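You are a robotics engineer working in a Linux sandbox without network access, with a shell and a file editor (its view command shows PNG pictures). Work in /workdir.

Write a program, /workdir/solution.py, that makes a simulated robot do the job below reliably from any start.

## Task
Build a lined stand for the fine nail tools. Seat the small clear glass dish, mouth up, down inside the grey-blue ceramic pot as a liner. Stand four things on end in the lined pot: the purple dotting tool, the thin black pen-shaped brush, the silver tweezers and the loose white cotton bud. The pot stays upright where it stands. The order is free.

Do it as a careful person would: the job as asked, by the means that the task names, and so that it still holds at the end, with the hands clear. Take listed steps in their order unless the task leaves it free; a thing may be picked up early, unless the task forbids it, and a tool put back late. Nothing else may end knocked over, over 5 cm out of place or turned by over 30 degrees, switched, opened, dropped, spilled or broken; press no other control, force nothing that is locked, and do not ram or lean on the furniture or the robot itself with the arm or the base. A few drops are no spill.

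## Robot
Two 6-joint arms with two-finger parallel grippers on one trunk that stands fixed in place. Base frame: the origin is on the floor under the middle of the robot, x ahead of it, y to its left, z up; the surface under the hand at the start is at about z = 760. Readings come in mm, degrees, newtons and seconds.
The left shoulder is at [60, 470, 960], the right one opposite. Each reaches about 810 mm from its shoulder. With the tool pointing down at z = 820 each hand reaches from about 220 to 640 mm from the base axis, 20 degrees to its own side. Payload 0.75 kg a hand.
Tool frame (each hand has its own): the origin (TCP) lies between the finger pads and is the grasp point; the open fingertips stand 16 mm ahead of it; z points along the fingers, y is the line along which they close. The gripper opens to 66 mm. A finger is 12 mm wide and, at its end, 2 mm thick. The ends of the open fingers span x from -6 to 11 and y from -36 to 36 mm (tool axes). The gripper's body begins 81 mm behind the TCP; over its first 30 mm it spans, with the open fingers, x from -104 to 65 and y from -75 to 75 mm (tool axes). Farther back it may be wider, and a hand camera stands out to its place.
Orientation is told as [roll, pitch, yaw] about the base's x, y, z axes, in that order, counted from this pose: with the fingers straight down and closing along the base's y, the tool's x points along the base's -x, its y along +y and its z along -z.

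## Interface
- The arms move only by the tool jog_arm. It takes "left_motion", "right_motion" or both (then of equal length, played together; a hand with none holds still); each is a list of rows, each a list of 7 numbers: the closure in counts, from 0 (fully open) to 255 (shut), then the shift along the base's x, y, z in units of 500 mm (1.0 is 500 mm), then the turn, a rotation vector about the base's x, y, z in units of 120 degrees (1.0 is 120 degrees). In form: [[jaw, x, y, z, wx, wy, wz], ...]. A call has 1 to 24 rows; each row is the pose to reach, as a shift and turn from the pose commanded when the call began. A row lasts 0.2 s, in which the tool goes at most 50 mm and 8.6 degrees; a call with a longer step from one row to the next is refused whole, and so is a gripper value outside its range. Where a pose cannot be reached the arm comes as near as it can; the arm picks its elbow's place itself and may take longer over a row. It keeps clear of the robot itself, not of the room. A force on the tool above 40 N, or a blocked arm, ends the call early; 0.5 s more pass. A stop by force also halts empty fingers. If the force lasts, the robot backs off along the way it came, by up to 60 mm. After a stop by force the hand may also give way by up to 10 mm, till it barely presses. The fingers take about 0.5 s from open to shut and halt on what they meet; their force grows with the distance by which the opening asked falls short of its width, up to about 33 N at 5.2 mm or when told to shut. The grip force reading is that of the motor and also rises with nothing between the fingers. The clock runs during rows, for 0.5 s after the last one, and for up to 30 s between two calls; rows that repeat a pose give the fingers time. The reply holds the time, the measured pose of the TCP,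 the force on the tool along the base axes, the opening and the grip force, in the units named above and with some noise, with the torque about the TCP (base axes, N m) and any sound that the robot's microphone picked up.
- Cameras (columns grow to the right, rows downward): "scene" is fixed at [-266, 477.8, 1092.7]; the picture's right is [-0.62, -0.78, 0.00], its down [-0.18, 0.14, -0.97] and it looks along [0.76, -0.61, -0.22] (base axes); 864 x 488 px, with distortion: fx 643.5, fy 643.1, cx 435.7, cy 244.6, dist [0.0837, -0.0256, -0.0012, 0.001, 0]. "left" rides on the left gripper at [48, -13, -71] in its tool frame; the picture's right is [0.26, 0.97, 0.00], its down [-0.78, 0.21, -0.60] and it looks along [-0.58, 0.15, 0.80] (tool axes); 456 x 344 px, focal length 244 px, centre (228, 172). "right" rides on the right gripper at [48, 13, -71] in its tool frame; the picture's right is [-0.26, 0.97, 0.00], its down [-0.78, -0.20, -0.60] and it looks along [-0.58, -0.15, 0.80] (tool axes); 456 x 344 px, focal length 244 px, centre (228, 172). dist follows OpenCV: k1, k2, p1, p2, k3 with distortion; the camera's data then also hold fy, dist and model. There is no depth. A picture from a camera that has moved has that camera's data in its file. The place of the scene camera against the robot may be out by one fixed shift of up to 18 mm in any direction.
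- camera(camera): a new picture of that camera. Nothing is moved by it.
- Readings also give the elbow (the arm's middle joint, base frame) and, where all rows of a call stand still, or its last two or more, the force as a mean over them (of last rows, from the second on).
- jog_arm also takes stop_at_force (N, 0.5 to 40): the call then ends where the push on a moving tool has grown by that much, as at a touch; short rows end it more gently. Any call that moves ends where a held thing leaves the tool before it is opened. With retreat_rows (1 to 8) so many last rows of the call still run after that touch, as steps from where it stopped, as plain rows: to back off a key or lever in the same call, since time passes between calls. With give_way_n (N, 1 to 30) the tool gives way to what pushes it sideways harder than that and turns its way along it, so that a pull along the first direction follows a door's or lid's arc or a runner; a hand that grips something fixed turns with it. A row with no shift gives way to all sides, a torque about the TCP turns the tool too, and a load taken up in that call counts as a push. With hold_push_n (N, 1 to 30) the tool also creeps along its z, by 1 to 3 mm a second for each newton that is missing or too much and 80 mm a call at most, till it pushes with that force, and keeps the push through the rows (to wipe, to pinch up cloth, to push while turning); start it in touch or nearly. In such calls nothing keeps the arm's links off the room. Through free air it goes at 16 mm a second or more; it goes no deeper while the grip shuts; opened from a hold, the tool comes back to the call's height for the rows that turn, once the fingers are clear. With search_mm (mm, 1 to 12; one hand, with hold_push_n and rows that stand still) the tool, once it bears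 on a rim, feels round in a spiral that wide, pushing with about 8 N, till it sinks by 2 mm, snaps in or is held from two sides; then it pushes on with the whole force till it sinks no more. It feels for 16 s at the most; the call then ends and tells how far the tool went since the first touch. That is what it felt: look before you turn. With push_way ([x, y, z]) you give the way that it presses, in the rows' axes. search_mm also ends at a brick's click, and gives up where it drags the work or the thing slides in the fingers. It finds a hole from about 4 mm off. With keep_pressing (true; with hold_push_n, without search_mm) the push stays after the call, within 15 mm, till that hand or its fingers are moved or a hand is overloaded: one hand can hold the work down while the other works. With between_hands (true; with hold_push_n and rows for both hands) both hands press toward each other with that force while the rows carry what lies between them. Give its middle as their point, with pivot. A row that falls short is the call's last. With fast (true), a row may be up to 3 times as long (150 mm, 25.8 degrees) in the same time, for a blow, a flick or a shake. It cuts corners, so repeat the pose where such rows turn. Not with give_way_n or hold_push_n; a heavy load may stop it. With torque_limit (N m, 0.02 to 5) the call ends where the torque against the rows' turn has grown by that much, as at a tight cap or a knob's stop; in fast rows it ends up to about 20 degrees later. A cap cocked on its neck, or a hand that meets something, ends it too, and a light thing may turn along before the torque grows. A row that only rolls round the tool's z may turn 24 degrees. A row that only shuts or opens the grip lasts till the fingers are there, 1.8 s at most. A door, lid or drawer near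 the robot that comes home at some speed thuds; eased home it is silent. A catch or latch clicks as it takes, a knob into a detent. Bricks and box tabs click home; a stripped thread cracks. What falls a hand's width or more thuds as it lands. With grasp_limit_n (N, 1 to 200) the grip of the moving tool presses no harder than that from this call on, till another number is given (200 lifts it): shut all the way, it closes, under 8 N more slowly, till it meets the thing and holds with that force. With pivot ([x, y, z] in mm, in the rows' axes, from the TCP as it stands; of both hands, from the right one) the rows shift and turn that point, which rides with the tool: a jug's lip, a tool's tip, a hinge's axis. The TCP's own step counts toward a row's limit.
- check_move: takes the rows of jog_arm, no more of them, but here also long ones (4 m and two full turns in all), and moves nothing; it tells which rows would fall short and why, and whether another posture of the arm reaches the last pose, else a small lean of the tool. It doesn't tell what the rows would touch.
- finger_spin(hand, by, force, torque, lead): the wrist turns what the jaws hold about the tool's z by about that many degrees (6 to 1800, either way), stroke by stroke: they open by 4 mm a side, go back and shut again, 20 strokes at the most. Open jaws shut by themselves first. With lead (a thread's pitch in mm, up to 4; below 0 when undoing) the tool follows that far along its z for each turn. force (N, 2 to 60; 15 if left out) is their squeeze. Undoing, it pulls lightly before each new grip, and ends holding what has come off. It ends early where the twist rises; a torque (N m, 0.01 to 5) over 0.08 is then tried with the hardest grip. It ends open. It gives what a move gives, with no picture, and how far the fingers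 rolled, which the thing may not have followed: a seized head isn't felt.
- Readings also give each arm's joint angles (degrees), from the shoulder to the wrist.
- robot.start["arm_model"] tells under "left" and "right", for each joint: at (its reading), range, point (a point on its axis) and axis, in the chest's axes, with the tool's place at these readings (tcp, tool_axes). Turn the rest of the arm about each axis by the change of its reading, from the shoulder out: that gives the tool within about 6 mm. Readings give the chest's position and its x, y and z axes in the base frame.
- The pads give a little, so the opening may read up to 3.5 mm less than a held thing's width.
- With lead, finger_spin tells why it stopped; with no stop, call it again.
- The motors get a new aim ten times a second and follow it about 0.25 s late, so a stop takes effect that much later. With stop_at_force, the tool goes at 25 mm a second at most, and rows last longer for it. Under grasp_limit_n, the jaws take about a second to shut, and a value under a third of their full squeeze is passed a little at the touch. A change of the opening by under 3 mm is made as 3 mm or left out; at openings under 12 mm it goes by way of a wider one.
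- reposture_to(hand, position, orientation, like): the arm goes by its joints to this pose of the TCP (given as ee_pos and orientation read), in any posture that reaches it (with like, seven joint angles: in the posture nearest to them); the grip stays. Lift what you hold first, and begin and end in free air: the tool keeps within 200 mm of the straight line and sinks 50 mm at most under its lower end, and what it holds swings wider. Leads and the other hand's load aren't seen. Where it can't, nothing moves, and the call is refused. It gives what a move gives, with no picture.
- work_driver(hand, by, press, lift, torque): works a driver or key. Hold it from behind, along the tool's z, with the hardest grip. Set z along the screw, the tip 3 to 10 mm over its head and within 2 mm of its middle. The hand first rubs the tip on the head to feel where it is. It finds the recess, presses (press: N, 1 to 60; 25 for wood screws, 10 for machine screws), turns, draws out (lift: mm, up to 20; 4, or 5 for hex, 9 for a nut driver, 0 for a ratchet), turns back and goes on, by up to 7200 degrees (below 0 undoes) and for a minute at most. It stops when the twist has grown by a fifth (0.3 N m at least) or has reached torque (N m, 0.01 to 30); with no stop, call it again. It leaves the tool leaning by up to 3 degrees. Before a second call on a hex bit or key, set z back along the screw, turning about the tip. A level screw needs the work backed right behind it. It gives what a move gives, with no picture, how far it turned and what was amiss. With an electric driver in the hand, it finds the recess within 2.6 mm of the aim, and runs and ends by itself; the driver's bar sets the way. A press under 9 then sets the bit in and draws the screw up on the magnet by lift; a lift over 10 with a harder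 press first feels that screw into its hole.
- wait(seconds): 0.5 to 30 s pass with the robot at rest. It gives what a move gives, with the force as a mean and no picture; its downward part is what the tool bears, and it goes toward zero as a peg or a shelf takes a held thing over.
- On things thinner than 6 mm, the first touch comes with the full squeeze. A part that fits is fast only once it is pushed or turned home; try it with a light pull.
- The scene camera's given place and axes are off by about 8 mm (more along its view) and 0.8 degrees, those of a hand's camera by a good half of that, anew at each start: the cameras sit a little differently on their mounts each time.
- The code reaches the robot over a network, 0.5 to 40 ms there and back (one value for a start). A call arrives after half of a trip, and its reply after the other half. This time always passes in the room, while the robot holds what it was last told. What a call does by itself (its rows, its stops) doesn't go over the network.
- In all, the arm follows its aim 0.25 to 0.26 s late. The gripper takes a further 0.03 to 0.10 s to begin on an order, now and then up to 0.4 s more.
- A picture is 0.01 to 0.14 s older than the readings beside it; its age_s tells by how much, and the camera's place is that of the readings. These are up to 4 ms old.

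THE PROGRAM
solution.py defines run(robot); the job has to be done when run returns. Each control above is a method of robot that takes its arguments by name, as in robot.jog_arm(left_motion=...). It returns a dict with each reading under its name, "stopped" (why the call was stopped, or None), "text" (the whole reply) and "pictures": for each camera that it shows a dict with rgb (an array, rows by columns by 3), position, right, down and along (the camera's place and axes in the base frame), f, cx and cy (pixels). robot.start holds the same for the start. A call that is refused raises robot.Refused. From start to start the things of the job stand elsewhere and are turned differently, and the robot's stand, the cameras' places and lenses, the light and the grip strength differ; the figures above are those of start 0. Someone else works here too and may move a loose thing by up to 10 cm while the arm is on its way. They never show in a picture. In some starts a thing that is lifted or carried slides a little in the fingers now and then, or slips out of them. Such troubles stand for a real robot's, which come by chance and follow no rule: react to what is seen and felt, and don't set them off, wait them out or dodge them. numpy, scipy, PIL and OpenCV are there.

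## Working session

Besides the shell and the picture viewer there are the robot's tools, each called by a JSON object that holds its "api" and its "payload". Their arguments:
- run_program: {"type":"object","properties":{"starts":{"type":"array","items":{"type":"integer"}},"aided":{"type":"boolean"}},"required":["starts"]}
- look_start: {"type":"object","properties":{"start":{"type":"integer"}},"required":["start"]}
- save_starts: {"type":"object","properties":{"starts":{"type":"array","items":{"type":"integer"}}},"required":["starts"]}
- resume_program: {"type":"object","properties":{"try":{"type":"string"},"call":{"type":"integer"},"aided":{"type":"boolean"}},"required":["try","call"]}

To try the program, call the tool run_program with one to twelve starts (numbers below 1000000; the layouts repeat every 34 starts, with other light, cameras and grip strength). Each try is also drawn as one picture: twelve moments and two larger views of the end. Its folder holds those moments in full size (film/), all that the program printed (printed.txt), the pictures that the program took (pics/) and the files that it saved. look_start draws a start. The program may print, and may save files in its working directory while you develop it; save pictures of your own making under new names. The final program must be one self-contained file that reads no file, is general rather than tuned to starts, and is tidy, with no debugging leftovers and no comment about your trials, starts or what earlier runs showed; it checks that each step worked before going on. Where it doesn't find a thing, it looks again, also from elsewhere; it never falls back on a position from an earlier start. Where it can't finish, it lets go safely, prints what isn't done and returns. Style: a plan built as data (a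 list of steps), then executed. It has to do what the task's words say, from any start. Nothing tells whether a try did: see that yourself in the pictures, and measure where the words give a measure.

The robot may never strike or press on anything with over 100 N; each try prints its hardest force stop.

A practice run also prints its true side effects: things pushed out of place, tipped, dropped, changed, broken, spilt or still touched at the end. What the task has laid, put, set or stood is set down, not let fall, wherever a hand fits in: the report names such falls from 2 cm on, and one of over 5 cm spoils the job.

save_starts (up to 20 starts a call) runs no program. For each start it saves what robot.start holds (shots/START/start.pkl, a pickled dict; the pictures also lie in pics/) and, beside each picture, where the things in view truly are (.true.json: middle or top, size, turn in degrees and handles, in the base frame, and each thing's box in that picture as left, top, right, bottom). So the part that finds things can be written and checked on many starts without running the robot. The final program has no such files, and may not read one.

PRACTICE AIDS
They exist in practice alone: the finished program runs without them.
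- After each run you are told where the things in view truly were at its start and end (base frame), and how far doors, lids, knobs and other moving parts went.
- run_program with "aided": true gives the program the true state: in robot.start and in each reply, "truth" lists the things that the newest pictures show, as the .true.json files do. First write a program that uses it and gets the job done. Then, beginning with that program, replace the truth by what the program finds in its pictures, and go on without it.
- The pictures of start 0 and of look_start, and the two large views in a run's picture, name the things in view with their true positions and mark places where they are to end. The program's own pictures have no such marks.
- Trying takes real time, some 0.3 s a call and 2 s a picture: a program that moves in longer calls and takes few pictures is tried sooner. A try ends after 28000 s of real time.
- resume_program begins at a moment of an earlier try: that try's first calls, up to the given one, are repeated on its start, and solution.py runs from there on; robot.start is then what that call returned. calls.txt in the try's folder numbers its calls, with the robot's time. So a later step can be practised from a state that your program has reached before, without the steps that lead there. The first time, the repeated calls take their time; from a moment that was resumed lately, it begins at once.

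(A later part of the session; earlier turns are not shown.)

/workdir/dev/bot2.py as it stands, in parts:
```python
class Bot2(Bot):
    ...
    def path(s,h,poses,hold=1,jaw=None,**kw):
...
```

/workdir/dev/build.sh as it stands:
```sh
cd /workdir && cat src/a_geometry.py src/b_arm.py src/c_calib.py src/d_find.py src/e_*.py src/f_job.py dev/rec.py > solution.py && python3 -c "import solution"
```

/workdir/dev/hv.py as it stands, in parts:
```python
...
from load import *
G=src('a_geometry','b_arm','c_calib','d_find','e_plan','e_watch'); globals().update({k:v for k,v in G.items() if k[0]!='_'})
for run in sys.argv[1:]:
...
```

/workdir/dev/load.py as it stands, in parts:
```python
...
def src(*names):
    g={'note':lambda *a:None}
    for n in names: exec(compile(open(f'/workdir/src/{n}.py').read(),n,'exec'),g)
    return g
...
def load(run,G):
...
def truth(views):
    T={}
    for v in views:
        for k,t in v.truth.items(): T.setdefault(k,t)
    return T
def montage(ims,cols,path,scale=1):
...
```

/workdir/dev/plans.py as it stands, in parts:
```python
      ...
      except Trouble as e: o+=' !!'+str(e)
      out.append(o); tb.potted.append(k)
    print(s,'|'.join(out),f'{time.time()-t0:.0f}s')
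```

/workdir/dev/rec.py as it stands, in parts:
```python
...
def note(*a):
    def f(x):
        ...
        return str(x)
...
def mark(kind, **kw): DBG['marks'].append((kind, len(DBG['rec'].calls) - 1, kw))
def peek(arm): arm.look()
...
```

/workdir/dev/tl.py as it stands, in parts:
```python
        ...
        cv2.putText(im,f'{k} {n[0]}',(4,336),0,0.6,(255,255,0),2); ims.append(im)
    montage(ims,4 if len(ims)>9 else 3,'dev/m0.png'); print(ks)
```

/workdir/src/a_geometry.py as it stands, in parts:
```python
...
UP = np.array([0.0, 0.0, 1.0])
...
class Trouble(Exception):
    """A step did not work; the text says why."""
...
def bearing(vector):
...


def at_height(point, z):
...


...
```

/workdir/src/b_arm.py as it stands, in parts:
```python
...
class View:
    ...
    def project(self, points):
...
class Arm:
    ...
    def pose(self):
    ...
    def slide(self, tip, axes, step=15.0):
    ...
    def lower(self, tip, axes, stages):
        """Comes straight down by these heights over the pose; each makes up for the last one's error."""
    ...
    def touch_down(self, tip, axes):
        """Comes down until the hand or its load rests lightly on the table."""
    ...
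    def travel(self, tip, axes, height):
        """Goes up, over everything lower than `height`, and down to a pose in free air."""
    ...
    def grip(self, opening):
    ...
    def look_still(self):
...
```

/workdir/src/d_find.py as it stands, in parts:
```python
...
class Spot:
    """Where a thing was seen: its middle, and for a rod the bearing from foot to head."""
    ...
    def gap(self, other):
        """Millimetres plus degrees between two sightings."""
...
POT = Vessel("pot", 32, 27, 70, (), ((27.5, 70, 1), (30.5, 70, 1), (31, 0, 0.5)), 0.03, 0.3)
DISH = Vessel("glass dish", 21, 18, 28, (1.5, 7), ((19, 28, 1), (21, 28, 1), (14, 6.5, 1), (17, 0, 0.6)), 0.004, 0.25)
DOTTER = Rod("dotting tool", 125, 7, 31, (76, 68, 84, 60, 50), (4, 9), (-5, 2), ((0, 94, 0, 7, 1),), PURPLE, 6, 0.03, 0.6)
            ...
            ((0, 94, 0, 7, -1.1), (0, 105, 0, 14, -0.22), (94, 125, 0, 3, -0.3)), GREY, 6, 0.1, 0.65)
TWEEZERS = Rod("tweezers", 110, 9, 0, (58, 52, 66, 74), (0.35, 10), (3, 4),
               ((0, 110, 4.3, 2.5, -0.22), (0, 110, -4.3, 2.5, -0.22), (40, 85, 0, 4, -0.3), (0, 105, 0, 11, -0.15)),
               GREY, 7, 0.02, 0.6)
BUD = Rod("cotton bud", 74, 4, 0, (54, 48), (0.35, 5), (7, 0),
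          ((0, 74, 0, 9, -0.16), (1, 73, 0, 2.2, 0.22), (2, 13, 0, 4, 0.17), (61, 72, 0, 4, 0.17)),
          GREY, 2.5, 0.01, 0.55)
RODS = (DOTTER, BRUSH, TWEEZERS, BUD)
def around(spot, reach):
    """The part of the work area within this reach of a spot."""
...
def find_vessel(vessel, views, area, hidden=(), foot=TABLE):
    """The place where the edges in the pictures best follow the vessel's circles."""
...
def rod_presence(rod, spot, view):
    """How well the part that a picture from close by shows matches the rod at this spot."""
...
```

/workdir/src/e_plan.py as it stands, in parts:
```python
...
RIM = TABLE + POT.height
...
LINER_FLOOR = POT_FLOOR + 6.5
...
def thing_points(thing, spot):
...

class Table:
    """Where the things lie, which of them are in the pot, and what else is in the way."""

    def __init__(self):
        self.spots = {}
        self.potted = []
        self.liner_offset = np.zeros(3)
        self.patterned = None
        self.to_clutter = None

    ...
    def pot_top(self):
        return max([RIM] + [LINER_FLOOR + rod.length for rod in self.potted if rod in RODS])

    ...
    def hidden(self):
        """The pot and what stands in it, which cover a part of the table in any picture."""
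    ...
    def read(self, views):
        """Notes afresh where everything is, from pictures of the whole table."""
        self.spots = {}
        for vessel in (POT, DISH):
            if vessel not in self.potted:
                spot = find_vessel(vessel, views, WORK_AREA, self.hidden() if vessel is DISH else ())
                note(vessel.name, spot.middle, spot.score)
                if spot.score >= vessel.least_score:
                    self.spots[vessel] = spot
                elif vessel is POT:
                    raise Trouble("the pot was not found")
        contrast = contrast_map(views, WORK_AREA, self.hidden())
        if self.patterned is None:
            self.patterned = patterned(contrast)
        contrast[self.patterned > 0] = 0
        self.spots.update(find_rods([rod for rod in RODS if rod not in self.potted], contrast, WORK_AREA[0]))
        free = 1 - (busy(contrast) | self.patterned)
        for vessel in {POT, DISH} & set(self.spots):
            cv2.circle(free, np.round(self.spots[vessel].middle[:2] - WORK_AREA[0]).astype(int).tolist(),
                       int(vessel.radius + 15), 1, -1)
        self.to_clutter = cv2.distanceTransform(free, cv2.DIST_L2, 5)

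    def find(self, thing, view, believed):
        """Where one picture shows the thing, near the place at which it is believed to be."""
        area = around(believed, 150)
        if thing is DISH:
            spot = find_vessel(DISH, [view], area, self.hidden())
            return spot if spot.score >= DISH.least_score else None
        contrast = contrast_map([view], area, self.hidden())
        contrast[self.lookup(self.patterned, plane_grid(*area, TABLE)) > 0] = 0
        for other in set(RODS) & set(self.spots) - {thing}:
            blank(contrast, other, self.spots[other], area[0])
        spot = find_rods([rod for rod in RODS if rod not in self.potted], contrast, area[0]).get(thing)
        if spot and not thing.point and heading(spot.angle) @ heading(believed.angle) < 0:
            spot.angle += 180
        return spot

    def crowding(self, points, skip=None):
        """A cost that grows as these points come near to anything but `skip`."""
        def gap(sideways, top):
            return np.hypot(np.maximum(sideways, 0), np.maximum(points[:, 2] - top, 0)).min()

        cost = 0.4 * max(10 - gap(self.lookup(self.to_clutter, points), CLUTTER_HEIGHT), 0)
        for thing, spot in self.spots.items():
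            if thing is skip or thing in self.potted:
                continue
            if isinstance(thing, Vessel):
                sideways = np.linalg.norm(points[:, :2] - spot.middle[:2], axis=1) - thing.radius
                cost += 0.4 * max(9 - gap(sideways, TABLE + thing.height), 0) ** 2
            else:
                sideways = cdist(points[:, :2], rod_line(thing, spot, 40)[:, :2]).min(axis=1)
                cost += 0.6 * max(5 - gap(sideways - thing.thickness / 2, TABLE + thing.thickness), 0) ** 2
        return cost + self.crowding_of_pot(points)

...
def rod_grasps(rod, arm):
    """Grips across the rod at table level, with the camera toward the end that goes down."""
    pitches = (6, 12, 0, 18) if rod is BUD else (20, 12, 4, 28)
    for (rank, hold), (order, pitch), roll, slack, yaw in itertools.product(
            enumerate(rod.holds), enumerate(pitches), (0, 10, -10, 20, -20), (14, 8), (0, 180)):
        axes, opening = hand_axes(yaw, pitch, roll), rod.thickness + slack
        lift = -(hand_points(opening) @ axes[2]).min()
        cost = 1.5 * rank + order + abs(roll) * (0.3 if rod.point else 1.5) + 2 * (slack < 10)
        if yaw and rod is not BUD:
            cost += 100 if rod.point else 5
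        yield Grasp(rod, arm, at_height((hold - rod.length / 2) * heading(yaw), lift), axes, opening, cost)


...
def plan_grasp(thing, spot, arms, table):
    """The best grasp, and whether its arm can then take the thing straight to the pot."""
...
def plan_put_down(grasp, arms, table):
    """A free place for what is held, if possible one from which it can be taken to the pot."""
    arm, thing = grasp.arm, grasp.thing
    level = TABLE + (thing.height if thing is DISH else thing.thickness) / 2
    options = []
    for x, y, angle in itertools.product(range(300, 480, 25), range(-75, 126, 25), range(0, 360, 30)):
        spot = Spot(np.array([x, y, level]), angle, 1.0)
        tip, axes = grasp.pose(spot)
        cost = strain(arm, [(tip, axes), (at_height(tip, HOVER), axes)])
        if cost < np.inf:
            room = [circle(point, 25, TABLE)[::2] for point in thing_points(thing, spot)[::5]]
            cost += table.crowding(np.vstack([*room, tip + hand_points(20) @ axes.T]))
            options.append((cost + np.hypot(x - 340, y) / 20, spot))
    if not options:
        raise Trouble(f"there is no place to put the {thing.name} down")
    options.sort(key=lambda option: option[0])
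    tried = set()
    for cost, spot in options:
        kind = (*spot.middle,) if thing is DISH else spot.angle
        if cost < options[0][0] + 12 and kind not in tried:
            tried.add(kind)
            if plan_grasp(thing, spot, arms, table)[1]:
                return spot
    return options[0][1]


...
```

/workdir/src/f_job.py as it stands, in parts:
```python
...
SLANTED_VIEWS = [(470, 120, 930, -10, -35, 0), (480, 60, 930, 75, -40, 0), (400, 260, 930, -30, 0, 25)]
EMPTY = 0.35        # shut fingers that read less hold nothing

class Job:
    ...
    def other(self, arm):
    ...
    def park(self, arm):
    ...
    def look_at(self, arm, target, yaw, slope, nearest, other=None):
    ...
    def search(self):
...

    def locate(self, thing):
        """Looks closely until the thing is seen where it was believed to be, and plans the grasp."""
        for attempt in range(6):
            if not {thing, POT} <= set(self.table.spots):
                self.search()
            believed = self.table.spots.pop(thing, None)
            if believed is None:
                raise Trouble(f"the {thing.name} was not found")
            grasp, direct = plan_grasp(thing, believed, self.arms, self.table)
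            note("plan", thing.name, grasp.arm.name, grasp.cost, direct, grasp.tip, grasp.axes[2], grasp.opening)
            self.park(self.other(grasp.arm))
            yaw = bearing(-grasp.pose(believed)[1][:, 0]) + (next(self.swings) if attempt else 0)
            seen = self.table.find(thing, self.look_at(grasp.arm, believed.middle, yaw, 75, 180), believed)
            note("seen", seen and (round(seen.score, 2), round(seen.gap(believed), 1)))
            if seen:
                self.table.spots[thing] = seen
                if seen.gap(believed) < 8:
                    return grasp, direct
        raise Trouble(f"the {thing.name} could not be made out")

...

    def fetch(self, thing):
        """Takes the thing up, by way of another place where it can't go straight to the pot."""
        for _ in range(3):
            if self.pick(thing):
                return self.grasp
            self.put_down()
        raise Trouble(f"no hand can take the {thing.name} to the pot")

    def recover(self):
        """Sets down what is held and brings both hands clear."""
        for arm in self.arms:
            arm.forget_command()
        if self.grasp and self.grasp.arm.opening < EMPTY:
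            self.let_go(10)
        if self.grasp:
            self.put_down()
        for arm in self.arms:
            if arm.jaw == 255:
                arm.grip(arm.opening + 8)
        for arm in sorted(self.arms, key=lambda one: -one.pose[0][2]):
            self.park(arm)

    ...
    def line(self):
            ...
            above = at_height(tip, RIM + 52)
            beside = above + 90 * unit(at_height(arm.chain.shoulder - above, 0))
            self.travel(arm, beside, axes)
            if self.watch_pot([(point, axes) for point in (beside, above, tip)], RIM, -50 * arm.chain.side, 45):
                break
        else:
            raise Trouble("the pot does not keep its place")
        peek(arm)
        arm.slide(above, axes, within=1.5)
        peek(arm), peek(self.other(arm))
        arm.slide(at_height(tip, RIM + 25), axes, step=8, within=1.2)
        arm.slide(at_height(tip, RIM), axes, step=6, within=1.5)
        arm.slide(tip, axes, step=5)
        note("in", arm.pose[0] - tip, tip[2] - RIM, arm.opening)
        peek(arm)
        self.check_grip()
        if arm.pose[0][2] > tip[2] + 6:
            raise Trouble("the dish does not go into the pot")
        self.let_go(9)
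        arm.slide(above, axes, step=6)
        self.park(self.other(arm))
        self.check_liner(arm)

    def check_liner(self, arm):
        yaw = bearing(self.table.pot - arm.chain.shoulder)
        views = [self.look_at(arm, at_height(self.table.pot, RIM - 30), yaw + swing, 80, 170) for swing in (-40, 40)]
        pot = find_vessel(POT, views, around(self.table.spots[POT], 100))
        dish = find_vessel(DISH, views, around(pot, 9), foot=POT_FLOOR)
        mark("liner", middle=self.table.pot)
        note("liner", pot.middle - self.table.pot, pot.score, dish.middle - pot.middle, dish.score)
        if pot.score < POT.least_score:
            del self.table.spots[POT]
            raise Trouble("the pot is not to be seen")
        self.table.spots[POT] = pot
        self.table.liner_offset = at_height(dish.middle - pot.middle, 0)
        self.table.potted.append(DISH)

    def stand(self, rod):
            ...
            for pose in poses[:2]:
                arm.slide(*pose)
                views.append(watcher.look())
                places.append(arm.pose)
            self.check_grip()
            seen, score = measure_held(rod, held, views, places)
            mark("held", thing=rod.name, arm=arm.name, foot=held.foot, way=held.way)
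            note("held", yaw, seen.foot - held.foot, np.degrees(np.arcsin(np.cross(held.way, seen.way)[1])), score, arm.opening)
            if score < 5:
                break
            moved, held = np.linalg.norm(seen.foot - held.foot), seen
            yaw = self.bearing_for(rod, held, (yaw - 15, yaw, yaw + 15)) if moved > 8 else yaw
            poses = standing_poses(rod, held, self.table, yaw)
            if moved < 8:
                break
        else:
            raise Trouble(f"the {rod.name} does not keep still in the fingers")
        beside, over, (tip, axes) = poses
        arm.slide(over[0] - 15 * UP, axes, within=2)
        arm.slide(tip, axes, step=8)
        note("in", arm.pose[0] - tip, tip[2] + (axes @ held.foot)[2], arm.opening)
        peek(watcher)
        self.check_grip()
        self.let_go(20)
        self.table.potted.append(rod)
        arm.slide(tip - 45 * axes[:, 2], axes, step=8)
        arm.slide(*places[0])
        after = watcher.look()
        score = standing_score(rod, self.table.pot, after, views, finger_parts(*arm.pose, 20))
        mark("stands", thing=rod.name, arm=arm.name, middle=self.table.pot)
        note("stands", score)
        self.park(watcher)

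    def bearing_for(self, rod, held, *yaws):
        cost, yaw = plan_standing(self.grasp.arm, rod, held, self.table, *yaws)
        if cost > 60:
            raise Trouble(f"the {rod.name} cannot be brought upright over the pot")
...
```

```bash
cd /workdir && python3 - <<'E'
def sub(path,old,new,cnt=1):
    s=open(path).read(); assert old in s,(path,old[:60]); open(path,'w').write(s.replace(old,new,cnt))
J='src/f_job.py'; P='src/e_plan.py'; D='src/d_find.py'; B='src/b_arm.py'
s=open(J).read()
a=s.index('    def locate(self'); b=s.index('    def fetch(self')
s=s[:a]+'''    def approach(self, thing):
        """Brings a hand just over the thing; two close looks must show it where it was believed to be."""
        for attempt in range(8):
            if not {thing, POT} <= set(self.table.spots):
                self.search()
            believed = self.table.spots.pop(thing, None)
            if believed is None:
                raise Trouble(f"the {thing.name} was not found")
            grasp, direct = plan_grasp(thing, believed, self.arms, self.table)
            note("plan", thing.name, grasp.arm.name, grasp.cost, direct, grasp.tip, grasp.axes[2], grasp.opening)
            arm = grasp.arm
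            self.park(self.other(arm))
            yaw = bearing(-grasp.pose(believed)[1][:, 0]) + (next(self.swings) if attempt else 0)
            view = self.look_at(arm, believed.middle, yaw, 75, 180)
            seen = self.table.find(thing, view, believed)
            mark("close", thing=thing.name, middle=believed.middle, angle=believed.angle)
            note("seen", seen and seen.score, seen and seen.gap(believed))
            if seen is None:
                continue
            self.table.spots[thing] = seen
            if seen.gap(believed) < 8:
                tip, axes = grasp.pose(seen)
                arm.grip(grasp.opening)
                self.travel(arm, tip + 28 * UP, axes)
                view = arm.look_still()
                mark("hover", thing=thing.name, middle=seen.middle, angle=seen.angle)
                if is_there(thing, seen, view):
                    return grasp, direct
                note("GONE")
        raise Trouble(f"the {thing.name} could not be made out")

    # Taking and putting down
    def check_grip(self):
        if self.grasp.arm.opening < self.grasp.thing.grip[0]:
            raise Trouble(f"the {self.grasp.thing.name} is not in the fingers as it should be")

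    def let_go(self, opening):
        arm, self.grasp = self.grasp.arm, None
        arm.load = np.zeros((0, 3))
        arm.grip(opening)

    def pick(self, thing):
        grasp, direct = self.approach(thing)
        arm, spot = grasp.arm, self.table.spots[thing]
        tip, axes = grasp.pose(spot)
        if thing is DISH:
            arm.lower(tip, axes, (16, 8))
        else:
            arm.touch_down(tip, axes)
        note("down", arm.pose[0] - tip, arm.reply[arm.name + "_ft_force"])
        arm.grip(0)
        note("gripped", arm.opening, arm.reply[arm.name + "_gripper_force"], arm.pose[0] - tip, arm.reply[arm.name + "_ft_force"])
        peek(arm)
        if not thing.grip[0] < arm.opening < thing.grip[1]:
            raise Trouble(f"the fingers did not close on the {thing.name} as they should")
        self.grasp, arm.load = grasp, (thing_points(thing, self.table.spots.pop(thing)) - tip) @ axes
        arm.slide(tip + 30 * UP, axes, step=10)
        peek(arm)
        self.check_grip()
        return direct

    def put_down(self):
        grasp, arm = self.grasp, self.grasp.arm
        spot = plan_put_down(grasp, self.arms, self.table)
        note("put down", spot.middle, spot.angle)
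        tip, axes = grasp.pose(spot)
        self.park(self.other(arm))
        self.travel(arm, tip + 30 * UP, axes)
        arm.touch_down(tip, axes)
        self.let_go(grasp.opening)
        self.table.spots[grasp.thing] = spot
        arm.slide(tip + 40 * UP, axes, step=10)

'''+s[b:]
s=s.replace('''        if self.grasp and self.grasp.arm.opening < EMPTY:
            self.let_go(10)
''','''        if self.grasp and "left the tool" in (self.grasp.arm.reply.get("stopped") or ""):
            self.let_go(10)
''')
s=s.replace('''        arm.slide(above, axes, within=1.5)
        peek(arm), peek(self.other(arm))
        arm.slide(at_height(tip, RIM + 25), axes, step=8, within=1.2)
        arm.slide(at_height(tip, RIM), axes, step=6, within=1.5)
        arm.slide(tip, axes, step=5)
''','''        arm.slide(above, axes)
        peek(arm), peek(self.other(arm))
        arm.lower(tip, axes, RIM - tip[2] + np.array([42, 32, 22, 8, -6]))
''')
s=s.replace('''        arm.slide(over[0] - 15 * UP, axes, within=2)
        arm.slide(tip, axes, step=8)
''','''        arm.slide(over[0], axes)
        arm.lower(tip, axes, (over[0][2] - tip[2] - 18, 30, 10))
''')
s=s.replace('''            if score < 5:
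                break
''','''            if score < 8:
                if arm.opening < EMPTY:
                    raise Trouble(f"the {rod.name} is not to be seen in the fingers")
                break
''')
s=s.replace('''        beside, over, (tip, axes) = poses
''','''        beside, over, (tip, axes) = poses
        if (tip + axes @ held.foot)[2] > LINER_FLOOR + 25:
            raise Trouble(f"the {rod.name} is held too short to be set down")
''')
s=s.replace('''        self.table.spots[POT] = pot
        self.table.liner_offset''','''        self.table.spots[POT] = pot
        if dish.score < 0.3:
            self.make_sure_gone(DISH)
        self.table.liner_offset''')
s=s.replace('''        self.table.potted.append(rod)
        arm.slide(tip - 45''','''        arm.slide(tip - 45''')
s=s.replace('''        note("stands", score)
        self.park(watcher)
''','''        note("stands", score)
        self.table.standing.append(rod)
        self.park(watcher)
        if score < 5:
            self.make_sure_gone(rod)
''')
s=s.replace('''        self.table.potted.append(DISH)
''','''        self.table.wanted.remove(DISH)
''')
s=s.replace('''            self.make_sure_gone(rod)
''','''            self.make_sure_gone(rod)
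        self.table.wanted.remove(rod)
''')
s=s.replace('''    def check_liner(self''','''    def make_sure_gone(self, thing):
        """For a thing that was let go in the pot but can't be made out in there."""
        self.search()
        if thing in self.table.spots:
            raise Trouble(f"the {thing.name} is on the table, not in the pot")
        print(f"The {thing.name} is hard to see in the pot, but it is nowhere on the table.")

    def check_liner(self''')
s=s.replace("EMPTY = 0.35        # shut fingers that read less hold nothing","EMPTY = 0.35        # shut fingers that read less may hold nothing")
open(J,'w').write(s)
s=open(P).read()
s=s.replace('''        self.potted = []
''','''        self.wanted = [DISH, *RODS]     # what is not yet known to be in the pot
        self.standing = []              # rods that may stand in it
''')
s=s.replace("for rod in self.potted if rod in RODS]","for rod in self.standing]")
s=s.replace("            if vessel not in self.potted:","            if vessel in (POT, *self.wanted):")
s=s.replace("[rod for rod in RODS if rod not in self.potted]","[rod for rod in RODS if rod in self.wanted]")
s=s.replace("            if thing is skip or thing in self.potted:","            if thing is skip:")
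s=s.replace("pitches = (6, 12, 0, 18) if rod is BUD","pitches = (12, 6, 18, 0) if rod is BUD")
s=s.replace("        spot = Spot(np.array([x, y, level]), angle, 1.0)","        spot = Spot(np.array([x, y, level]), angle, 1.0)")
s=s.replace('''            spot = find_vessel(DISH, [view], area, self.hidden())
            return spot if spot.score >= DISH.least_score else None
''','''            for area in (around(believed, 8), area):
                spot = find_vessel(DISH, [view], area, self.hidden())
                if spot.score >= DISH.least_score:
                    return Spot(spot.middle, believed.angle, spot.score)
            return None
''')
s=s.replace('''class Table:''','''def is_there(thing, spot, view):
    if thing is DISH:
        seen = find_vessel(DISH, [view], around(spot, 8))
        return seen.score >= DISH.least_score and np.linalg.norm(seen.middle - spot.middle) < 4
    return rod_presence(thing, spot, view) > 0.45


class Table:''')
assert 'potted' not in s
open(P,'w').write(s)
sub(D,'(58, 52, 66, 74), (0.35, 10)','(58, 52, 66, 74), (-1, 10)')
sub(D,'(54, 48), (0.35, 5)','(56, 50), (-1, 5)')
sub(D,'0.004, 0.25)','0.004, 0.28)')
sub('dev/plans.py','tb.potted.append(k)','tb.standing+=[k]*(k is not DISH)')
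E
grep -n "potted\|within" src/*.py | grep -v '"""'; sh dev/build.sh
cat > dev/sm.py <<'E'
"""short summary of runs"""
import sys,re,pickle,numpy as np
N=['tool pot','glass dish','cotton bud','decal tweezers','clean-up brush','dotting tool']
for run in sys.argv[1:]:
    L=open(run+'/log.txt').read().splitlines(); o=[]
    for l in L:
        k,*w=l.split(' ',2) if l.startswith('#') else ('','!',l)
        t=w[0]; r=w[1] if len(w)>1 else ''
        n=[float(x) for x in re.findall(r'-?\d+\.?\d*',r)]
        if t=='!': 
            if not r.startswith('Done'): o.append('<<'+r[:90]+'>>')
        elif t=='plan': o.append(f"\n  {k} {r[:3]} {'L' if ' left ' in r else 'R'}{n[0]:.0f}{'' if 'True' in r else ' relay'}")
        elif t=='seen': o.append('s'+(f'{n[0]:.2f}/{n[1]:.0f}' if n else '-'))
        elif t=='down': o.append(f'd{np.hypot(n[0],n[1]):.1f},{n[2]:.1f},F{n[5]:.0f}')
        elif t=='gripped': o.append(f'g{n[0]:.1f}')
        elif t=='held': o.append(f'h{np.linalg.norm(n[1:4]):.0f}/{n[4]:.0f}°/{n[5]:.0f}')
        elif t=='in': o.append(f'in{np.hypot(n[0],n[1]):.1f},{n[2]:.1f}@{n[3]:.0f}')
        elif t=='stands': o.append(f'st{n[0]:.0f}')
        elif t=='liner': o.append(f'li{n[3]:.2f},{n[7]:.2f}')
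        elif t=='pot' and len(n)==4 and n[2]==0: o.append(f'p{np.hypot(n[0],n[1]):.0f}/{n[3]:.2f}')
        elif t in('GONE','SEARCH','put'): o.append(t)
        elif t=='survey': o.append('sv '+','.join(f'{x:.2f}'[1:] for x in n))
    start,calls,dbg=pickle.load(open(run+'/rec.pkl','rb')); T={}; T0={}
    for c in calls:
        for t in c[2].get('truth',[]) if c[0]=='camera' else []: T[t['name']]=t; T0.setdefault(t['name'],t)
    e=''
    if 'tool pot' in T:
        P=np.array(T['tool pot']['centre'])
        e=f"\n  END pot{np.linalg.norm(P-T0['tool pot']['centre']):.0f} "+' '.join(f"{n[:2]}{np.hypot(*(np.array(T[n]['centre'])-P)[:2]):.0f},{T[n]['centre'][2]:.0f}/{T[n]['tilt']}" for n in N[1:] if n in T)
    print(run[5:],' '.join(o)+e)
E
```

```text
(no output)
```

{"api": "run_program", "payload": {"starts": [3,6,8,29,31,33], "aided": true}}

```text
start 3: the program ran to its end; ended at 427 s after 260 calls; force stops 0; side effects: none; picture: runs/009_start3/film.png
truly, at the start (base frame, mm): glass dish middle [503.0, -22.0, 774.0], turned 134.0 degrees; tool pot middle [493.0, 74.0, 795.0], turned -54.0 degrees; dotting tool middle [433.0, 107.0, 764.0], turned -90.0 degrees; clean-up brush middle [390.0, 118.0, 764.0], turned -90.0 degrees; decal tweezers middle [425.0, -144.0, 765.0], turned 41.0 degrees; cotton bud middle [390.0, -40.0, 762.0], turned 0.0 degrees; tweezers arm middle [417.0, -145.0, 764.0], turned to -0.0 degrees (shut 0.0, open 4.0); practice nail on the grey stand middle [583.0, 165.0, 778.0], turned -78.0 degrees; practice nail on the white stand middle [590.0, 220.0, 778.0], turned -95.0 degrees; polish brush cap middle [605.0, -205.0, 798.0], turned -115.0 degrees; practice nail on the pink stand middle [600.0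, 305.0, 777.0], turned -86.0 degrees; silver stamping polish middle [605.0, -115.0, 785.0], turned -80.0 degrees; practice nail on the black stand middle [650.0, 225.0, 778.0], turned -104.0 degrees; blue stamping polish middle [605.0, -205.0, 783.0], turned -115.0 degrees; practice nail on the yellow stand middle [605.0, 365.0, 777.0], turned -68.0 degrees; polish brush cap middle [615.0, -265.0, 798.0], turned -101.0 degrees
truly, at the end (base frame, mm): tool pot middle [493.0, 74.0, 795.0], turned -54.0 degrees; dotting tool middle [507.0, 74.0, 831.0], turned 0.0 degrees; clean-up brush middle [513.0, 65.0, 829.0], turned 6.0 degrees; polish brush cap middle [620.0, -330.0, 798.0], turned -59.0 degrees; practice nail on the yellow stand middle [605.0, 365.0, 777.0], turned -68.0 degrees; polish brush cap middle [615.0, -265.0, 798.0], turned -101.0 degrees; practice nail on the pink stand middle [600.0, 305.0, 777.0], turned -86.0 degrees; gel polish bottle middle [620.0, -330.0, 783.0], turned -59.0 degrees; polish brush cap middle [605.0, -205.0, 798.0], turned -115.0 degrees; white stamping polish middle [615.0, -265.0, 783.0], turned -101.0 degrees; practice nail on the white stand middle [590.0, 220.0, 778.0], turned -95.0 degrees
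truly, parts that move: tweezers arm turns from 0 (shut) to 4 (open) degrees: -0 at the start, -0 to 4.2 on the way, -0 at the end; jelly stamper head slides from 0 (shut) to 4 (open) mm: -0 at the start, -0 to -0 on the way, -0 at the end; sticky roll turns from 0 (shut) to 360 (open) degrees: -0 at the start, -0 to -0 on the way, -0 at the end
Done: the lined pot holds all four things.

start 6: the program ran to its end; ended at 432 s after 259 calls; force stops 0; side effects: none; picture: runs/009_start6/film.png
truly, at the start (base frame, mm): glass dish middle [377.0, -122.0, 774.0], turned 124.0 degrees; tool pot middle [445.0, 115.0, 795.0], turned 150.0 degrees; dotting tool middle [383.0, 157.0, 764.0], turned -90.0 degrees; clean-up brush middle [340.0, 167.0, 764.0], turned -90.0 degrees; decal tweezers middle [319.0, -124.0, 765.0], turned 103.0 degrees; cotton bud middle [340.0, 10.0, 762.0], turned 0.0 degrees; tweezers arm middle [315.0, -131.0, 764.0], turned to -0.0 degrees (shut 0.0, open 4.0); practice nail on the grey stand middle [533.0, 215.0, 778.0], turned -78.0 degrees; polish brush cap middle [555.0, -155.0, 798.0], turned -115.0 degrees; practice nail on the white stand middle [540.0, 270.0, 778.0], turned -95.0 degrees; silver stamping polish middle [555.0, -65.0, 785.0], turned -80.0 degrees; polish brush cap middle [565.0, -215.0, 798.0], turned -101.0 degrees; blue stamping polish middle [555.0, -155.0, 783.0], turned -115.0 degrees; practice nail on the pink stand middle [550.0, 355.0, 777.0], turned -86.0 degrees; practice nail on the black stand middle [600.0, 275.0, 778.0], turned -104.0 degrees; white stamping polish middle [565.0, -215.0, 783.0], turned -101.0 degrees
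truly, at the end (base frame, mm): tool pot middle [445.0, 116.0, 795.0], turned 151.0 degrees; dotting tool middle [464.0, 131.0, 833.0], turned -39.0 degrees; clean-up brush middle [470.0, 113.0, 834.0], turned -16.0 degrees; decal tweezers middle [466.0, 122.0, 825.0], turned 22.0 degrees; cotton bud middle [462.0, 118.0, 809.0], turned -50.0 degrees; polish brush cap middle [570.0, -280.0, 798.0], turned -59.0 degrees; practice nail on the yellow stand middle [555.0, 415.0, 777.0], turned -68.0 degrees; practice nail on the pink stand middle [550.0, 355.0, 777.0], turned -86.0 degrees; polish brush cap middle [565.0, -215.0, 798.0], turned -101.0 degrees; gel polish bottle middle [570.0, -280.0, 783.0], turned -59.0 degrees; practice nail on the white stand middle [540.0, 270.0, 778.0], turned -95.0 degrees; practice nail on the grey stand middle [533.0, 215.0, 778.0], turned -78.0 degrees; white stamping polish middle [565.0, -215.0, 783.0], turned -101.0 degrees; polish brush cap middle [555.0, -155.0, 798.0], turned -115.0 degrees; practice nail on the green stand middle [610.0, 355.0, 777.0], turned -77.0 degrees; practice nail on the black stand middle [600.0, 275.0, 778.0], turned -104.0 degrees
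truly, parts that move: tweezers arm turns from 0 (shut) to 4 (open) degrees: -0 at the start, -0 to 4.2 on the way, -0 at the end; jelly stamper head slides from 0 (shut) to 4 (open) mm: -0 at the start, -0 to -0 on the way, -0 at the end
Done: the lined pot holds all four things.

start 8: the program ran to its end; ended at 555 s after 331 calls; force stops 0; side effects: none; picture: runs/009_start8/film.png
truly, at the start (base frame, mm): glass dish middle [441.0, -85.0, 774.0], turned 13.0 degrees; tool pot middle [433.0, 133.0, 795.0], turned 177.0 degrees; dotting tool middle [383.0, 157.0, 764.0], turned -90.0 degrees; clean-up brush middle [340.0, 168.0, 764.0], turned -90.0 degrees; decal tweezers middle [363.0, -158.0, 765.0], turned -175.0 degrees; cotton bud middle [340.0, 10.0, 762.0], turned 0.0 degrees; tweezers arm middle [370.0, -162.0, 764.0], turned to -0.0 degrees (shut 0.0, open 4.0); practice nail on the grey stand middle [533.0, 215.0, 778.0], turned -78.0 degrees; practice nail on the white stand middle [540.0, 270.0, 778.0], turned -95.0 degrees; polish brush cap middle [555.0, -155.0, 798.0], turned -115.0 degrees; polish brush cap middle [565.0, -215.0, 798.0], turned -101.0 degrees; silver stamping polish middle [555.0, -65.0, 785.0], turned -80.0 degrees; blue stamping polish middle [555.0, -155.0, 783.0], turned -115.0 degrees; practice nail on the pink stand middle [550.0, 355.0, 777.0], turned -86.0 degrees; practice nail on the black stand middle [600.0, 275.0, 778.0], turned -104.0 degrees; white stamping polish middle [565.0, -215.0, 783.0], turned -101.0 degrees
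truly, at the end (base frame, mm): glass dish middle [427.0, 133.0, 780.0], turned 35.0 degrees; tool pot middle [432.0, 133.0, 795.0], turned 175.0 degrees; dotting tool middle [445.0, 135.0, 830.0], turned -2.0 degrees; clean-up brush middle [452.0, 125.0, 828.0], turned 22.0 degrees; decal tweezers middle [451.0, 135.0, 822.0], turned -1.0 degrees; practice nail on the yellow stand middle [555.0, 415.0, 777.0], turned -68.0 degrees; practice nail on the pink stand middle [550.0, 355.0, 777.0], turned -86.0 degrees; tweezers arm middle [447.0, 140.0, 817.0], turned to -0.0 degrees (shut 0.0, open 4.0); practice nail on the white stand middle [540.0, 270.0, 778.0], turned -95.0 degrees; practice nail on the green stand middle [610.0, 355.0, 777.0], turned -77.0 degrees; practice nail on the purple stand middle [622.0, 418.0, 777.0], turned -98.0 degrees; practice nail on the black stand middle [600.0, 275.0, 778.0], turned -104.0 degrees
truly, parts that move: tweezers arm turns from 0 (shut) to 4 (open) degrees: -0 at the start, -0 to 4.2 on the way, -0 at the end; jelly stamper head slides from 0 (shut) to 4 (open) mm: -0 at the start, -0 to -0 on the way, -0 at the end; dispenser lid turns from 0 (shut) to 125 (open) degrees: 0 at the start, 0 to 0 on the way, 0 at the end; mixer power key slides from 0 (shut) to 2 (open) mm: -0 at the start, -0 to -0 on the way, -0 at the end
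The dotting tool is hard to see in the pot, but it is nowhere on the table.
Done: the lined pot holds all four things.

start 29: the program ran to its end; ended at 558 s after 340 calls; force stops 0; side effects: none; picture: runs/009_start29/film.png
truly, at the start (base frame, mm): glass dish middle [423.0, -146.0, 774.0], turned 152.0 degrees; tool pot middle [486.0, 106.0, 795.0], turned 9.0 degrees; dotting tool middle [433.0, 107.0, 764.0], turned -90.0 degrees; clean-up brush middle [390.0, 117.0, 764.0], turned -90.0 degrees; decal tweezers middle [494.0, -153.0, 765.0], turned -93.0 degrees; cotton bud middle [390.0, -40.0, 762.0], turned 0.0 degrees; tweezers arm middle [500.0, -147.0, 764.0], turned to -0.0 degrees (shut 0.0, open 4.0); polish brush cap middle [605.0, -205.0, 798.0], turned -115.0 degrees; polish brush cap middle [615.0, -265.0, 798.0], turned -101.0 degrees; blue stamping polish middle [605.0, -205.0, 783.0], turned -115.0 degrees; polish brush cap middle [620.0, -330.0, 798.0], turned -59.0 degrees; silver stamping polish middle [605.0, -115.0, 785.0], turned -80.0 degrees; white stamping polish middle [615.0, -265.0, 783.0], turned -101.0 degrees; polish brush cap middle [675.0, -210.0, 798.0], turned -87.0 degrees; gel polish bottle middle [620.0, -330.0, 783.0], turned -59.0 degrees; polish brush cap middle [685.0, -270.0, 798.0], turned -73.0 degrees
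truly, at the end (base frame, mm): glass dish middle [487.0, 100.0, 780.0], turned 85.0 degrees; tool pot middle [486.0, 105.0, 795.0], turned 3.0 degrees; dotting tool middle [504.0, 118.0, 830.0], turned 6.0 degrees; clean-up brush middle [504.0, 92.0, 831.0], turned 10.0 degrees; decal tweezers middle [508.0, 101.0, 822.0], turned -10.0 degrees; cotton bud middle [498.0, 92.0, 808.0], turned -107.0 degrees; polish brush cap middle [620.0, -330.0, 798.0], turned -59.0 degrees; polish brush cap middle [615.0, -265.0, 798.0], turned -101.0 degrees; gel polish bottle middle [620.0, -330.0, 783.0], turned -59.0 degrees; polish brush cap middle [605.0, -205.0, 798.0], turned -115.0 degrees; practice nail on the pink stand middle [600.0, 305.0, 777.0], turned -86.0 degrees; white stamping polish middle [615.0, -265.0, 783.0], turned -101.0 degrees; tweezers arm middle [501.0, 103.0, 818.0], turned to -0.0 degrees (shut 0.0, open 4.0); blue stamping polish middle [605.0, -205.0, 783.0], turned -115.0 degrees; practice nail on the white stand middle [590.0, 220.0, 778.0], turned -95.0 degrees
truly, parts that move: tweezers arm turns from 0 (shut) to 4 (open) degrees: -0 at the start, -0 to 4.2 on the way, -0 at the end; jelly stamper head slides from 0 (shut) to 4 (open) mm: -0 at the start, -0 to -0 on the way, -0 at the end; sticky roll turns from 0 (shut) to 360 (open) degrees: -0 at the start, -0 to -0 on the way, -0 at the end
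Done: the lined pot holds all four things.

start 31: the program ran to its end; ended at 476 s after 285 calls; force stops 1, the hardest at 40 N; side effects: none; picture: runs/009_start31/film.png
truly, at the start (base frame, mm): glass dish middle [413.0, -118.0, 774.0], turned -175.0 degrees; tool pot middle [415.0, 17.0, 795.0], turned 74.0 degrees; dotting tool middle [383.0, 157.0, 764.0], turned -90.0 degrees; clean-up brush middle [340.0, 167.0, 764.0], turned -90.0 degrees; decal tweezers middle [327.0, 23.0, 765.0], turned 91.0 degrees; cotton bud middle [340.0, 10.0, 762.0], turned 0.0 degrees; practice nail on the grey stand middle [533.0, 215.0, 778.0], turned -78.0 degrees; tweezers arm middle [323.0, 16.0, 764.0], turned to -0.0 degrees (shut 0.0, open 4.0); practice nail on the white stand middle [540.0, 270.0, 778.0], turned -95.0 degrees; practice nail on the black stand middle [600.0, 275.0, 778.0], turned -104.0 degrees; practice nail on the pink stand middle [550.0, 355.0, 777.0], turned -86.0 degrees; jelly stamper head middle [670.0, 265.0, 813.0], slid to -0.0 (shut 0.0, open 4.0); polish brush cap middle [641.0, 85.0, 770.0], turned 32.0 degrees; penguin stamping plate middle [639.0, 112.0, 762.0], turned 126.0 degrees; practice nail on the green stand middle [610.0, 355.0, 777.0], turned -77.0 degrees; practice nail on the yellow stand middle [555.0, 415.0, 777.0], turned -68.0 degrees
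truly, at the end (base frame, mm): tool pot middle [415.0, 16.0, 795.0], turned 74.0 degrees; dotting tool middle [434.0, 22.0, 830.0], turned -36.0 degrees; clean-up brush middle [438.0, 15.0, 829.0], turned 21.0 degrees; decal tweezers middle [430.0, 30.0, 827.0], turned 34.0 degrees; polish brush cap middle [570.0, -280.0, 798.0], turned -59.0 degrees; practice nail on the yellow stand middle [555.0, 415.0, 777.0], turned -68.0 degrees; practice nail on the pink stand middle [550.0, 355.0, 777.0], turned -86.0 degrees; practice nail on the white stand middle [540.0, 270.0, 778.0], turned -95.0 degrees; polish brush cap middle [565.0, -215.0, 798.0], turned -101.0 degrees; gel polish bottle middle [570.0, -280.0, 783.0], turned -59.0 degrees; practice nail on the grey stand middle [533.0, 215.0, 778.0], turned -78.0 degrees; white stamping polish middle [565.0, -215.0, 783.0], turned -101.0 degrees; practice nail on the green stand middle [610.0, 355.0, 777.0], turned -77.0 degrees; polish brush cap middle [555.0, -155.0, 798.0], turned -115.0 degrees; practice nail on the purple stand middle [622.0, 418.0, 777.0], turned -98.0 degrees; practice nail on the black stand middle [600.0, 275.0, 778.0], turned -104.0 degrees
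truly, parts that move: tweezers arm turns from 0 (shut) to 4 (open) degrees: -0 at the start, -0 to 4.2 on the way, -0 at the end; jelly stamper head slides from 0 (shut) to 4 (open) mm: -0 at the start, -0 to -0 on the way, -0 at the end
Trouble: the left arm was stopped: stopped in row 1 (left hand): the force on the tool passed its limit at 40 N (the readings are from after the stop); the commanded pose is now the measured one
Done: the lined pot holds all four things.

start 33: the program ran to its end; ended at 536 s after 324 calls; force stops 1, the hardest at 40 N; side effects: none; picture: runs/009_start33/film.png
truly, at the start (base frame, mm): glass dish middle [466.0, 26.0, 774.0], turned 102.0 degrees; tool pot middle [453.0, 144.0, 795.0], turned -38.0 degrees; dotting tool middle [383.0, 107.0, 764.0], turned -90.0 degrees; clean-up brush middle [340.0, 117.0, 764.0], turned -90.0 degrees; decal tweezers middle [402.0, -180.0, 765.0], turned 95.0 degrees; cotton bud middle [340.0, -40.0, 762.0], turned 0.0 degrees; practice nail on the grey stand middle [533.0, 165.0, 778.0], turned -78.0 degrees; practice nail on the white stand middle [540.0, 220.0, 778.0], turned -95.0 degrees; tweezers arm middle [398.0, -187.0, 764.0], turned to -0.0 degrees (shut 0.0, open 4.0); practice nail on the pink stand middle [550.0, 305.0, 777.0], turned -86.0 degrees; practice nail on the black stand middle [600.0, 225.0, 778.0], turned -104.0 degrees; polish brush cap middle [641.0, 35.0, 770.0], turned 32.0 degrees; jelly stamper head middle [670.0, 215.0, 813.0], slid to -0.0 (shut 0.0, open 4.0); penguin stamping plate middle [639.0, 62.0, 762.0], turned 126.0 degrees; practice nail on the yellow stand middle [555.0, 365.0, 777.0], turned -68.0 degrees; practice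 nail on the green stand middle [610.0, 305.0, 777.0], turned -77.0 degrees
truly, at the end (base frame, mm): glass dish middle [453.0, 140.0, 780.0], turned 160.0 degrees; tool pot middle [456.0, 140.0, 795.0], turned -48.0 degrees; dotting tool middle [476.0, 150.0, 828.0], turned 15.0 degrees; clean-up brush middle [469.0, 142.0, 831.0], turned 15.0 degrees; decal tweezers middle [472.0, 145.0, 820.0], turned -167.0 degrees; cotton bud middle [473.0, 134.0, 808.0], turned -74.0 degrees; polish brush cap middle [570.0, -330.0, 798.0], turned -59.0 degrees; polish brush cap middle [565.0, -265.0, 798.0], turned -101.0 degrees; gel polish bottle middle [570.0, -330.0, 783.0], turned -59.0 degrees; tweezers arm middle [476.0, 141.0, 825.0], turned to -0.0 degrees (shut 0.0, open 4.0); polish brush cap middle [555.0, -205.0, 798.0], turned -115.0 degrees; white stamping polish middle [565.0, -265.0, 783.0], turned -101.0 degrees; practice nail on the white stand middle [540.0, 220.0, 778.0], turned -95.0 degrees; blue stamping polish middle [555.0, -205.0, 783.0], turned -115.0 degrees; polish brush cap middle [635.0, -270.0, 798.0], turned -73.0 degrees; practice nail on the grey stand middle [533.0, 165.0, 778.0], turned -78.0 degrees
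truly, parts that move: tweezers arm turns from 0 (shut) to 4 (open) degrees: -0 at the start, -0 to 4.2 on the way, -0 at the end; jelly stamper head slides from 0 (shut) to 4 (open) mm: -0 at the start, -0 to -0 on the way, -0 at the end; sticky roll turns from 0 (shut) to 360 (open) degrees: -0 at the start, -0 to -0 on the way, -0 at the end
Trouble: the right arm was stopped: stopped in row 1 (right hand): the force on the tool passed its limit at 40 N (the readings are from after the stop); the commanded pose is now the measured one
The dotting tool is hard to see in the pot, but it is nowhere on the table.
Done: the lined pot holds all four things.
```

```bash
cd /workdir && python3 dev/sm.py runs/009_start*
```

```text
009_start29 sv .52,.49,.95,.86,.84,.80 
  #62 gla R0 relay s0.48/1 d1.0,0.8,F5 g3.7 put 
  #84 gla L0 s0.48/2 GONE 
  #94 gla L0 s0.29/64 
  #98 gla L4 s- SEARCH 
  #140 gla L2 s0.55/0 d0.7,-1.0,F4 g3.7 p1/0.38 in1.5,-0.3@-25 li0.50,0.59 
  #185 cot L0 s0.80/1 d1.0,0.2,F8 g1.5 p1/0.34 h1/0°/31 in1.1,-0.2@786 st14 
  #221 twe R0 s0.78/5 d0.5,0.7,F7 g1.1 p1/0.33 h1/3°/38 in1.2,2.8@781 st16 
  #260 bru L0 s0.78/1 d2.3,0.4,F5 g7.0 p1/0.32 h2/0°/72 in0.8,2.2@780 st27 
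  #299 dot L9 s0.93/0 d1.0,0.5,F6 g5.9 p1/0.39 h1/3°/63 in1.3,-0.6@780 st17
  END pot1 gl5,780/0 co18,808/153 de22,822/90 cl22,831/153 do22,830/151
009_start3 sv .52,.44,.95,.85,.84,.71 
  #62 gla L12 s0.38/0 d1.6,-3.5,F3 g4.5 p1/0.38 in1.0,-1.2@-15 li0.52,0.50 
  #103 cot L0 s0.83/1 d0.3,0.0,F7 g1.6 p1/0.32 h0/0°/29 in1.6,-0.1@786 st13 
  #140 twe R1 s0.77/1 d3.9,0.2,F4 g0.0 p1/0.35 h10/4°/29 h3/-3°/32 in0.8,-0.3@780 st20 
  #182 bru L0 s0.79/1 d2.0,0.6,F5 g7.0 p1/0.29 h3/0°/53 in0.9,-2.1@780 st20 
  #221 dot L0 s0.94/1 d0.7,0.7,F5 g7.0 p1/0.30 h2/0°/66 in1.3,-0.4@780 st11
  END pot0 gl4,780/0 co16,807/155 de20,823/62 cl22,829/149 do14,831/154
009_start31 sv .54,.48,.95,.86,.68,.84 
  #62 gla R0 s0.49/0 GONE 
  #69 gla R0 s0.50/56 
  #73 gla R0 s0.47/0 d0.5,-0.9,F4 g3.8 p0/0.36 in0.9,0.1@-25 li0.50,0.37 
  #112 cot L15 s0.80/1 d0.7,0.4,F6 g1.9 p1/0.34 h1/0°/37 in1.6,-1.3@785 st15 
  #151 twe L0 s0.71/8 d2.3,0.5,F2 g1.1 p1/0.31 h1/4°/26 in0.5,1.0@784 st10 
  #190 bru L0 s0.82/2 d0.2,0.3,F11 g6.9 p1/0.27 h3/2°/64 in1.6,0.8@780 st22 
  #229 dot L0 s0.95/1 d0.5,0.3,F10 <<Trouble: the left arm was stopped: stopped in row 1 (left hand): the force on the tool pas>> 
  #246 dot L0 s0.95/2 d2.3,0.2,F7 g6.9 p1/0.29 h2/0°/72 in0.2,-0.4@780 st27
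  END pot1 gl4,780/0 co20,808/161 de21,827/88 cl23,829/150 do20,830/152
009_start33 sv .58,.51,.94,.87,.80,.76 
  #62 gla L0 s0.54/1 d1.6,0.2,F5 g3.5 p1/0.40 in0.8,0.6@-25 li0.60,0.78 
  #105 cot L0 s0.83/2 d1.8,0.5,F10 g0.8 p1/0.34 h4/-3°/21 in0.5,0.5@789 st12 
  #143 twe R0 s0.77/16 
  #149 twe R0 s0.78/8 d1.4,1.6,F10 <<Trouble: the right arm was stopped: stopped in row 1 (right hand): the force on the tool p>> 
  #164 twe R0 s0.78/5 d1.3,1.5,F4 g0.0 p1/0.33 h4/2°/30 in0.9,1.1@781 st11 
  #202 bru L0 s0.82/1 d0.5,0.4,F10 g7.0 p4/0.32 h2/0°/70 in0.6,-0.9@780 st28 
  #243 dot L8 s0.95/1 d1.5,0.9,F10 g6.2 p5/0.38 h2/0°/65 in1.7,-1.1@780 st-1 SEARCH <<The dotting tool is hard to see in the pot, but it is nowhere on the table.>>
  END pot5 gl3,780/0 co18,808/159 de17,820/58 cl13,831/155 do22,828/148
009_start6 sv .52,.47,.95,.88,.82,.79 
  #62 gla L15 s0.39/1 d0.5,2.0,F5 g3.8 p1/0.35 in1.1,-1.2@-15 li0.57,0.36 
  #104 cot L0 s0.79/1 d0.9,0.1,F8 g1.8 p1/0.33 h1/0°/30 in0.8,-0.3@785 st7 
  #141 twe R0 s0.82/1 d1.2,0.5,F6 g1.0 p1/0.25 h6/0°/40 in0.9,1.2@780 st21 
  #180 bru L0 s0.88/1 d0.5,-0.0,F10 g6.9 p1/0.26 h3/0°/72 in0.2,2.3@780 st18 
  #219 dot L0 s0.94/1 d1.7,0.0,F9 g6.9 p0/0.28 h3/0°/79 in0.7,-0.6@780 st20
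  END pot1 gl5,786/37 co17,809/158 de22,825/71 cl25,834/158 do24,833/156
009_start8 sv .55,.49,.95,.84,.81,.70 
  #62 gla L16 s0.40/0 GONE 
  #71 gla L16 s0.51/66 
  #75 gla L0 s0.55/0 d1.2,5.1,F4 g3.5 p0/0.38 in1.6,-1.3@-25 li0.57,0.69 
  #115 cot L0 s0.76/1 d3.2,-0.7,F5 g1.0 p1/0.34 h10/0°/31 h2/-2°/32 in1.6,-2.0@780 st8 
  #157 twe R0 s0.75/15 
  #164 twe R0 s0.84/16 
  #169 twe R0 s0.76/7 d2.4,0.5,F5 g0.2 p1/0.34 h7/-4°/34 in1.3,0.5@781 st17 
  #209 bru L0 s0.80/0 d0.6,-0.6,F8 g7.0 p3/0.29 h2/0°/70 in0.6,0.8@780 st21 
  #250 dot L3 s0.94/1 d1.3,-0.5,F12 g6.8 p0/0.39 h1/0°/72 in0.6,-1.0@780 st4 SEARCH <<The dotting tool is hard to see in the pot, but it is nowhere on the table.>>
  END pot1 gl5,780/0 co11,805/150 de19,822/61 cl22,828/148 do13,830/152
```

```bash
cd /workdir && cat > dev/li.py <<'E'
import sys; sys.path.insert(0,'dev')
from load import *
G=src('a_geometry','b_arm'); ims=[]
for run in sys.argv[1:]:
  arms,views,dbg,calls,start=load(run,G)
  for kind,k,m in dbg['marks']:
    if kind=='liner':
      for v in [v for v in views if v.k<=k][-2:]:
        c=v.project(m['middle']+[0,0,15]); im=np.clip(v.rgb*(330/np.percentile(v.rgb,85)),0,255).astype(np.uint8)
        im=cv2.resize(cv2.getRectSubPix(im,(110,110),tuple(map(float,c))),None,fx=2.7,fy=2.7,interpolation=cv2.INTER_CUBIC)
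        t=v.truth.get('glass dish',{}); cv2.putText(im,f"{run[9:]} {t.get('tilt')}",(3,14),0,0.5,(255,0,0),1); ims.append(im)
montage(ims,6,'dev/m0.png')
E
python3 dev/li.py runs/009_start* runs/008_start{1,12,19}; python3 dev/tl.py runs/009_start6 | sed -n 2p; grep -E 'plan gl| in ' runs/009_start6/log.txt | head -2;  python3 dev/tl.py runs/009_start3 | sed -n 2p; grep -E 'plan gl| in ' runs/009_start3/log.txt | head -2
```

```text
glass dish 3:377,-122,774/0 77:374,-117,786/1 82:378,181,879/29 85:444,117,867/29 93:441,118,800/29 100:440,115,787/39 174:442,116,787/46 178:440,115,787/40 213:445,116,787/50 217:441,113,787/37
#62 plan glass dish left 14.93 True [-18.2, 0.0, 19.0] [-0.34, 0.14, -0.93] 16.00
#93 in [-1.0, 0.5, -1.2] -14.87 3.80
glass dish 3:503,-22,774/0 75:502,-21,775/5 77:502,-23,802/5 81:426,139,874/29 84:495,73,876/29 92:494,73,804/29 99:490,71,780/0
#62 plan glass dish left 12.10 True [-17.6, -4.7, 19.0] [-0.34, 0.14, -0.93] 16.00
#92 in [1.0, 0.1, -1.2] -14.87 4.20
```

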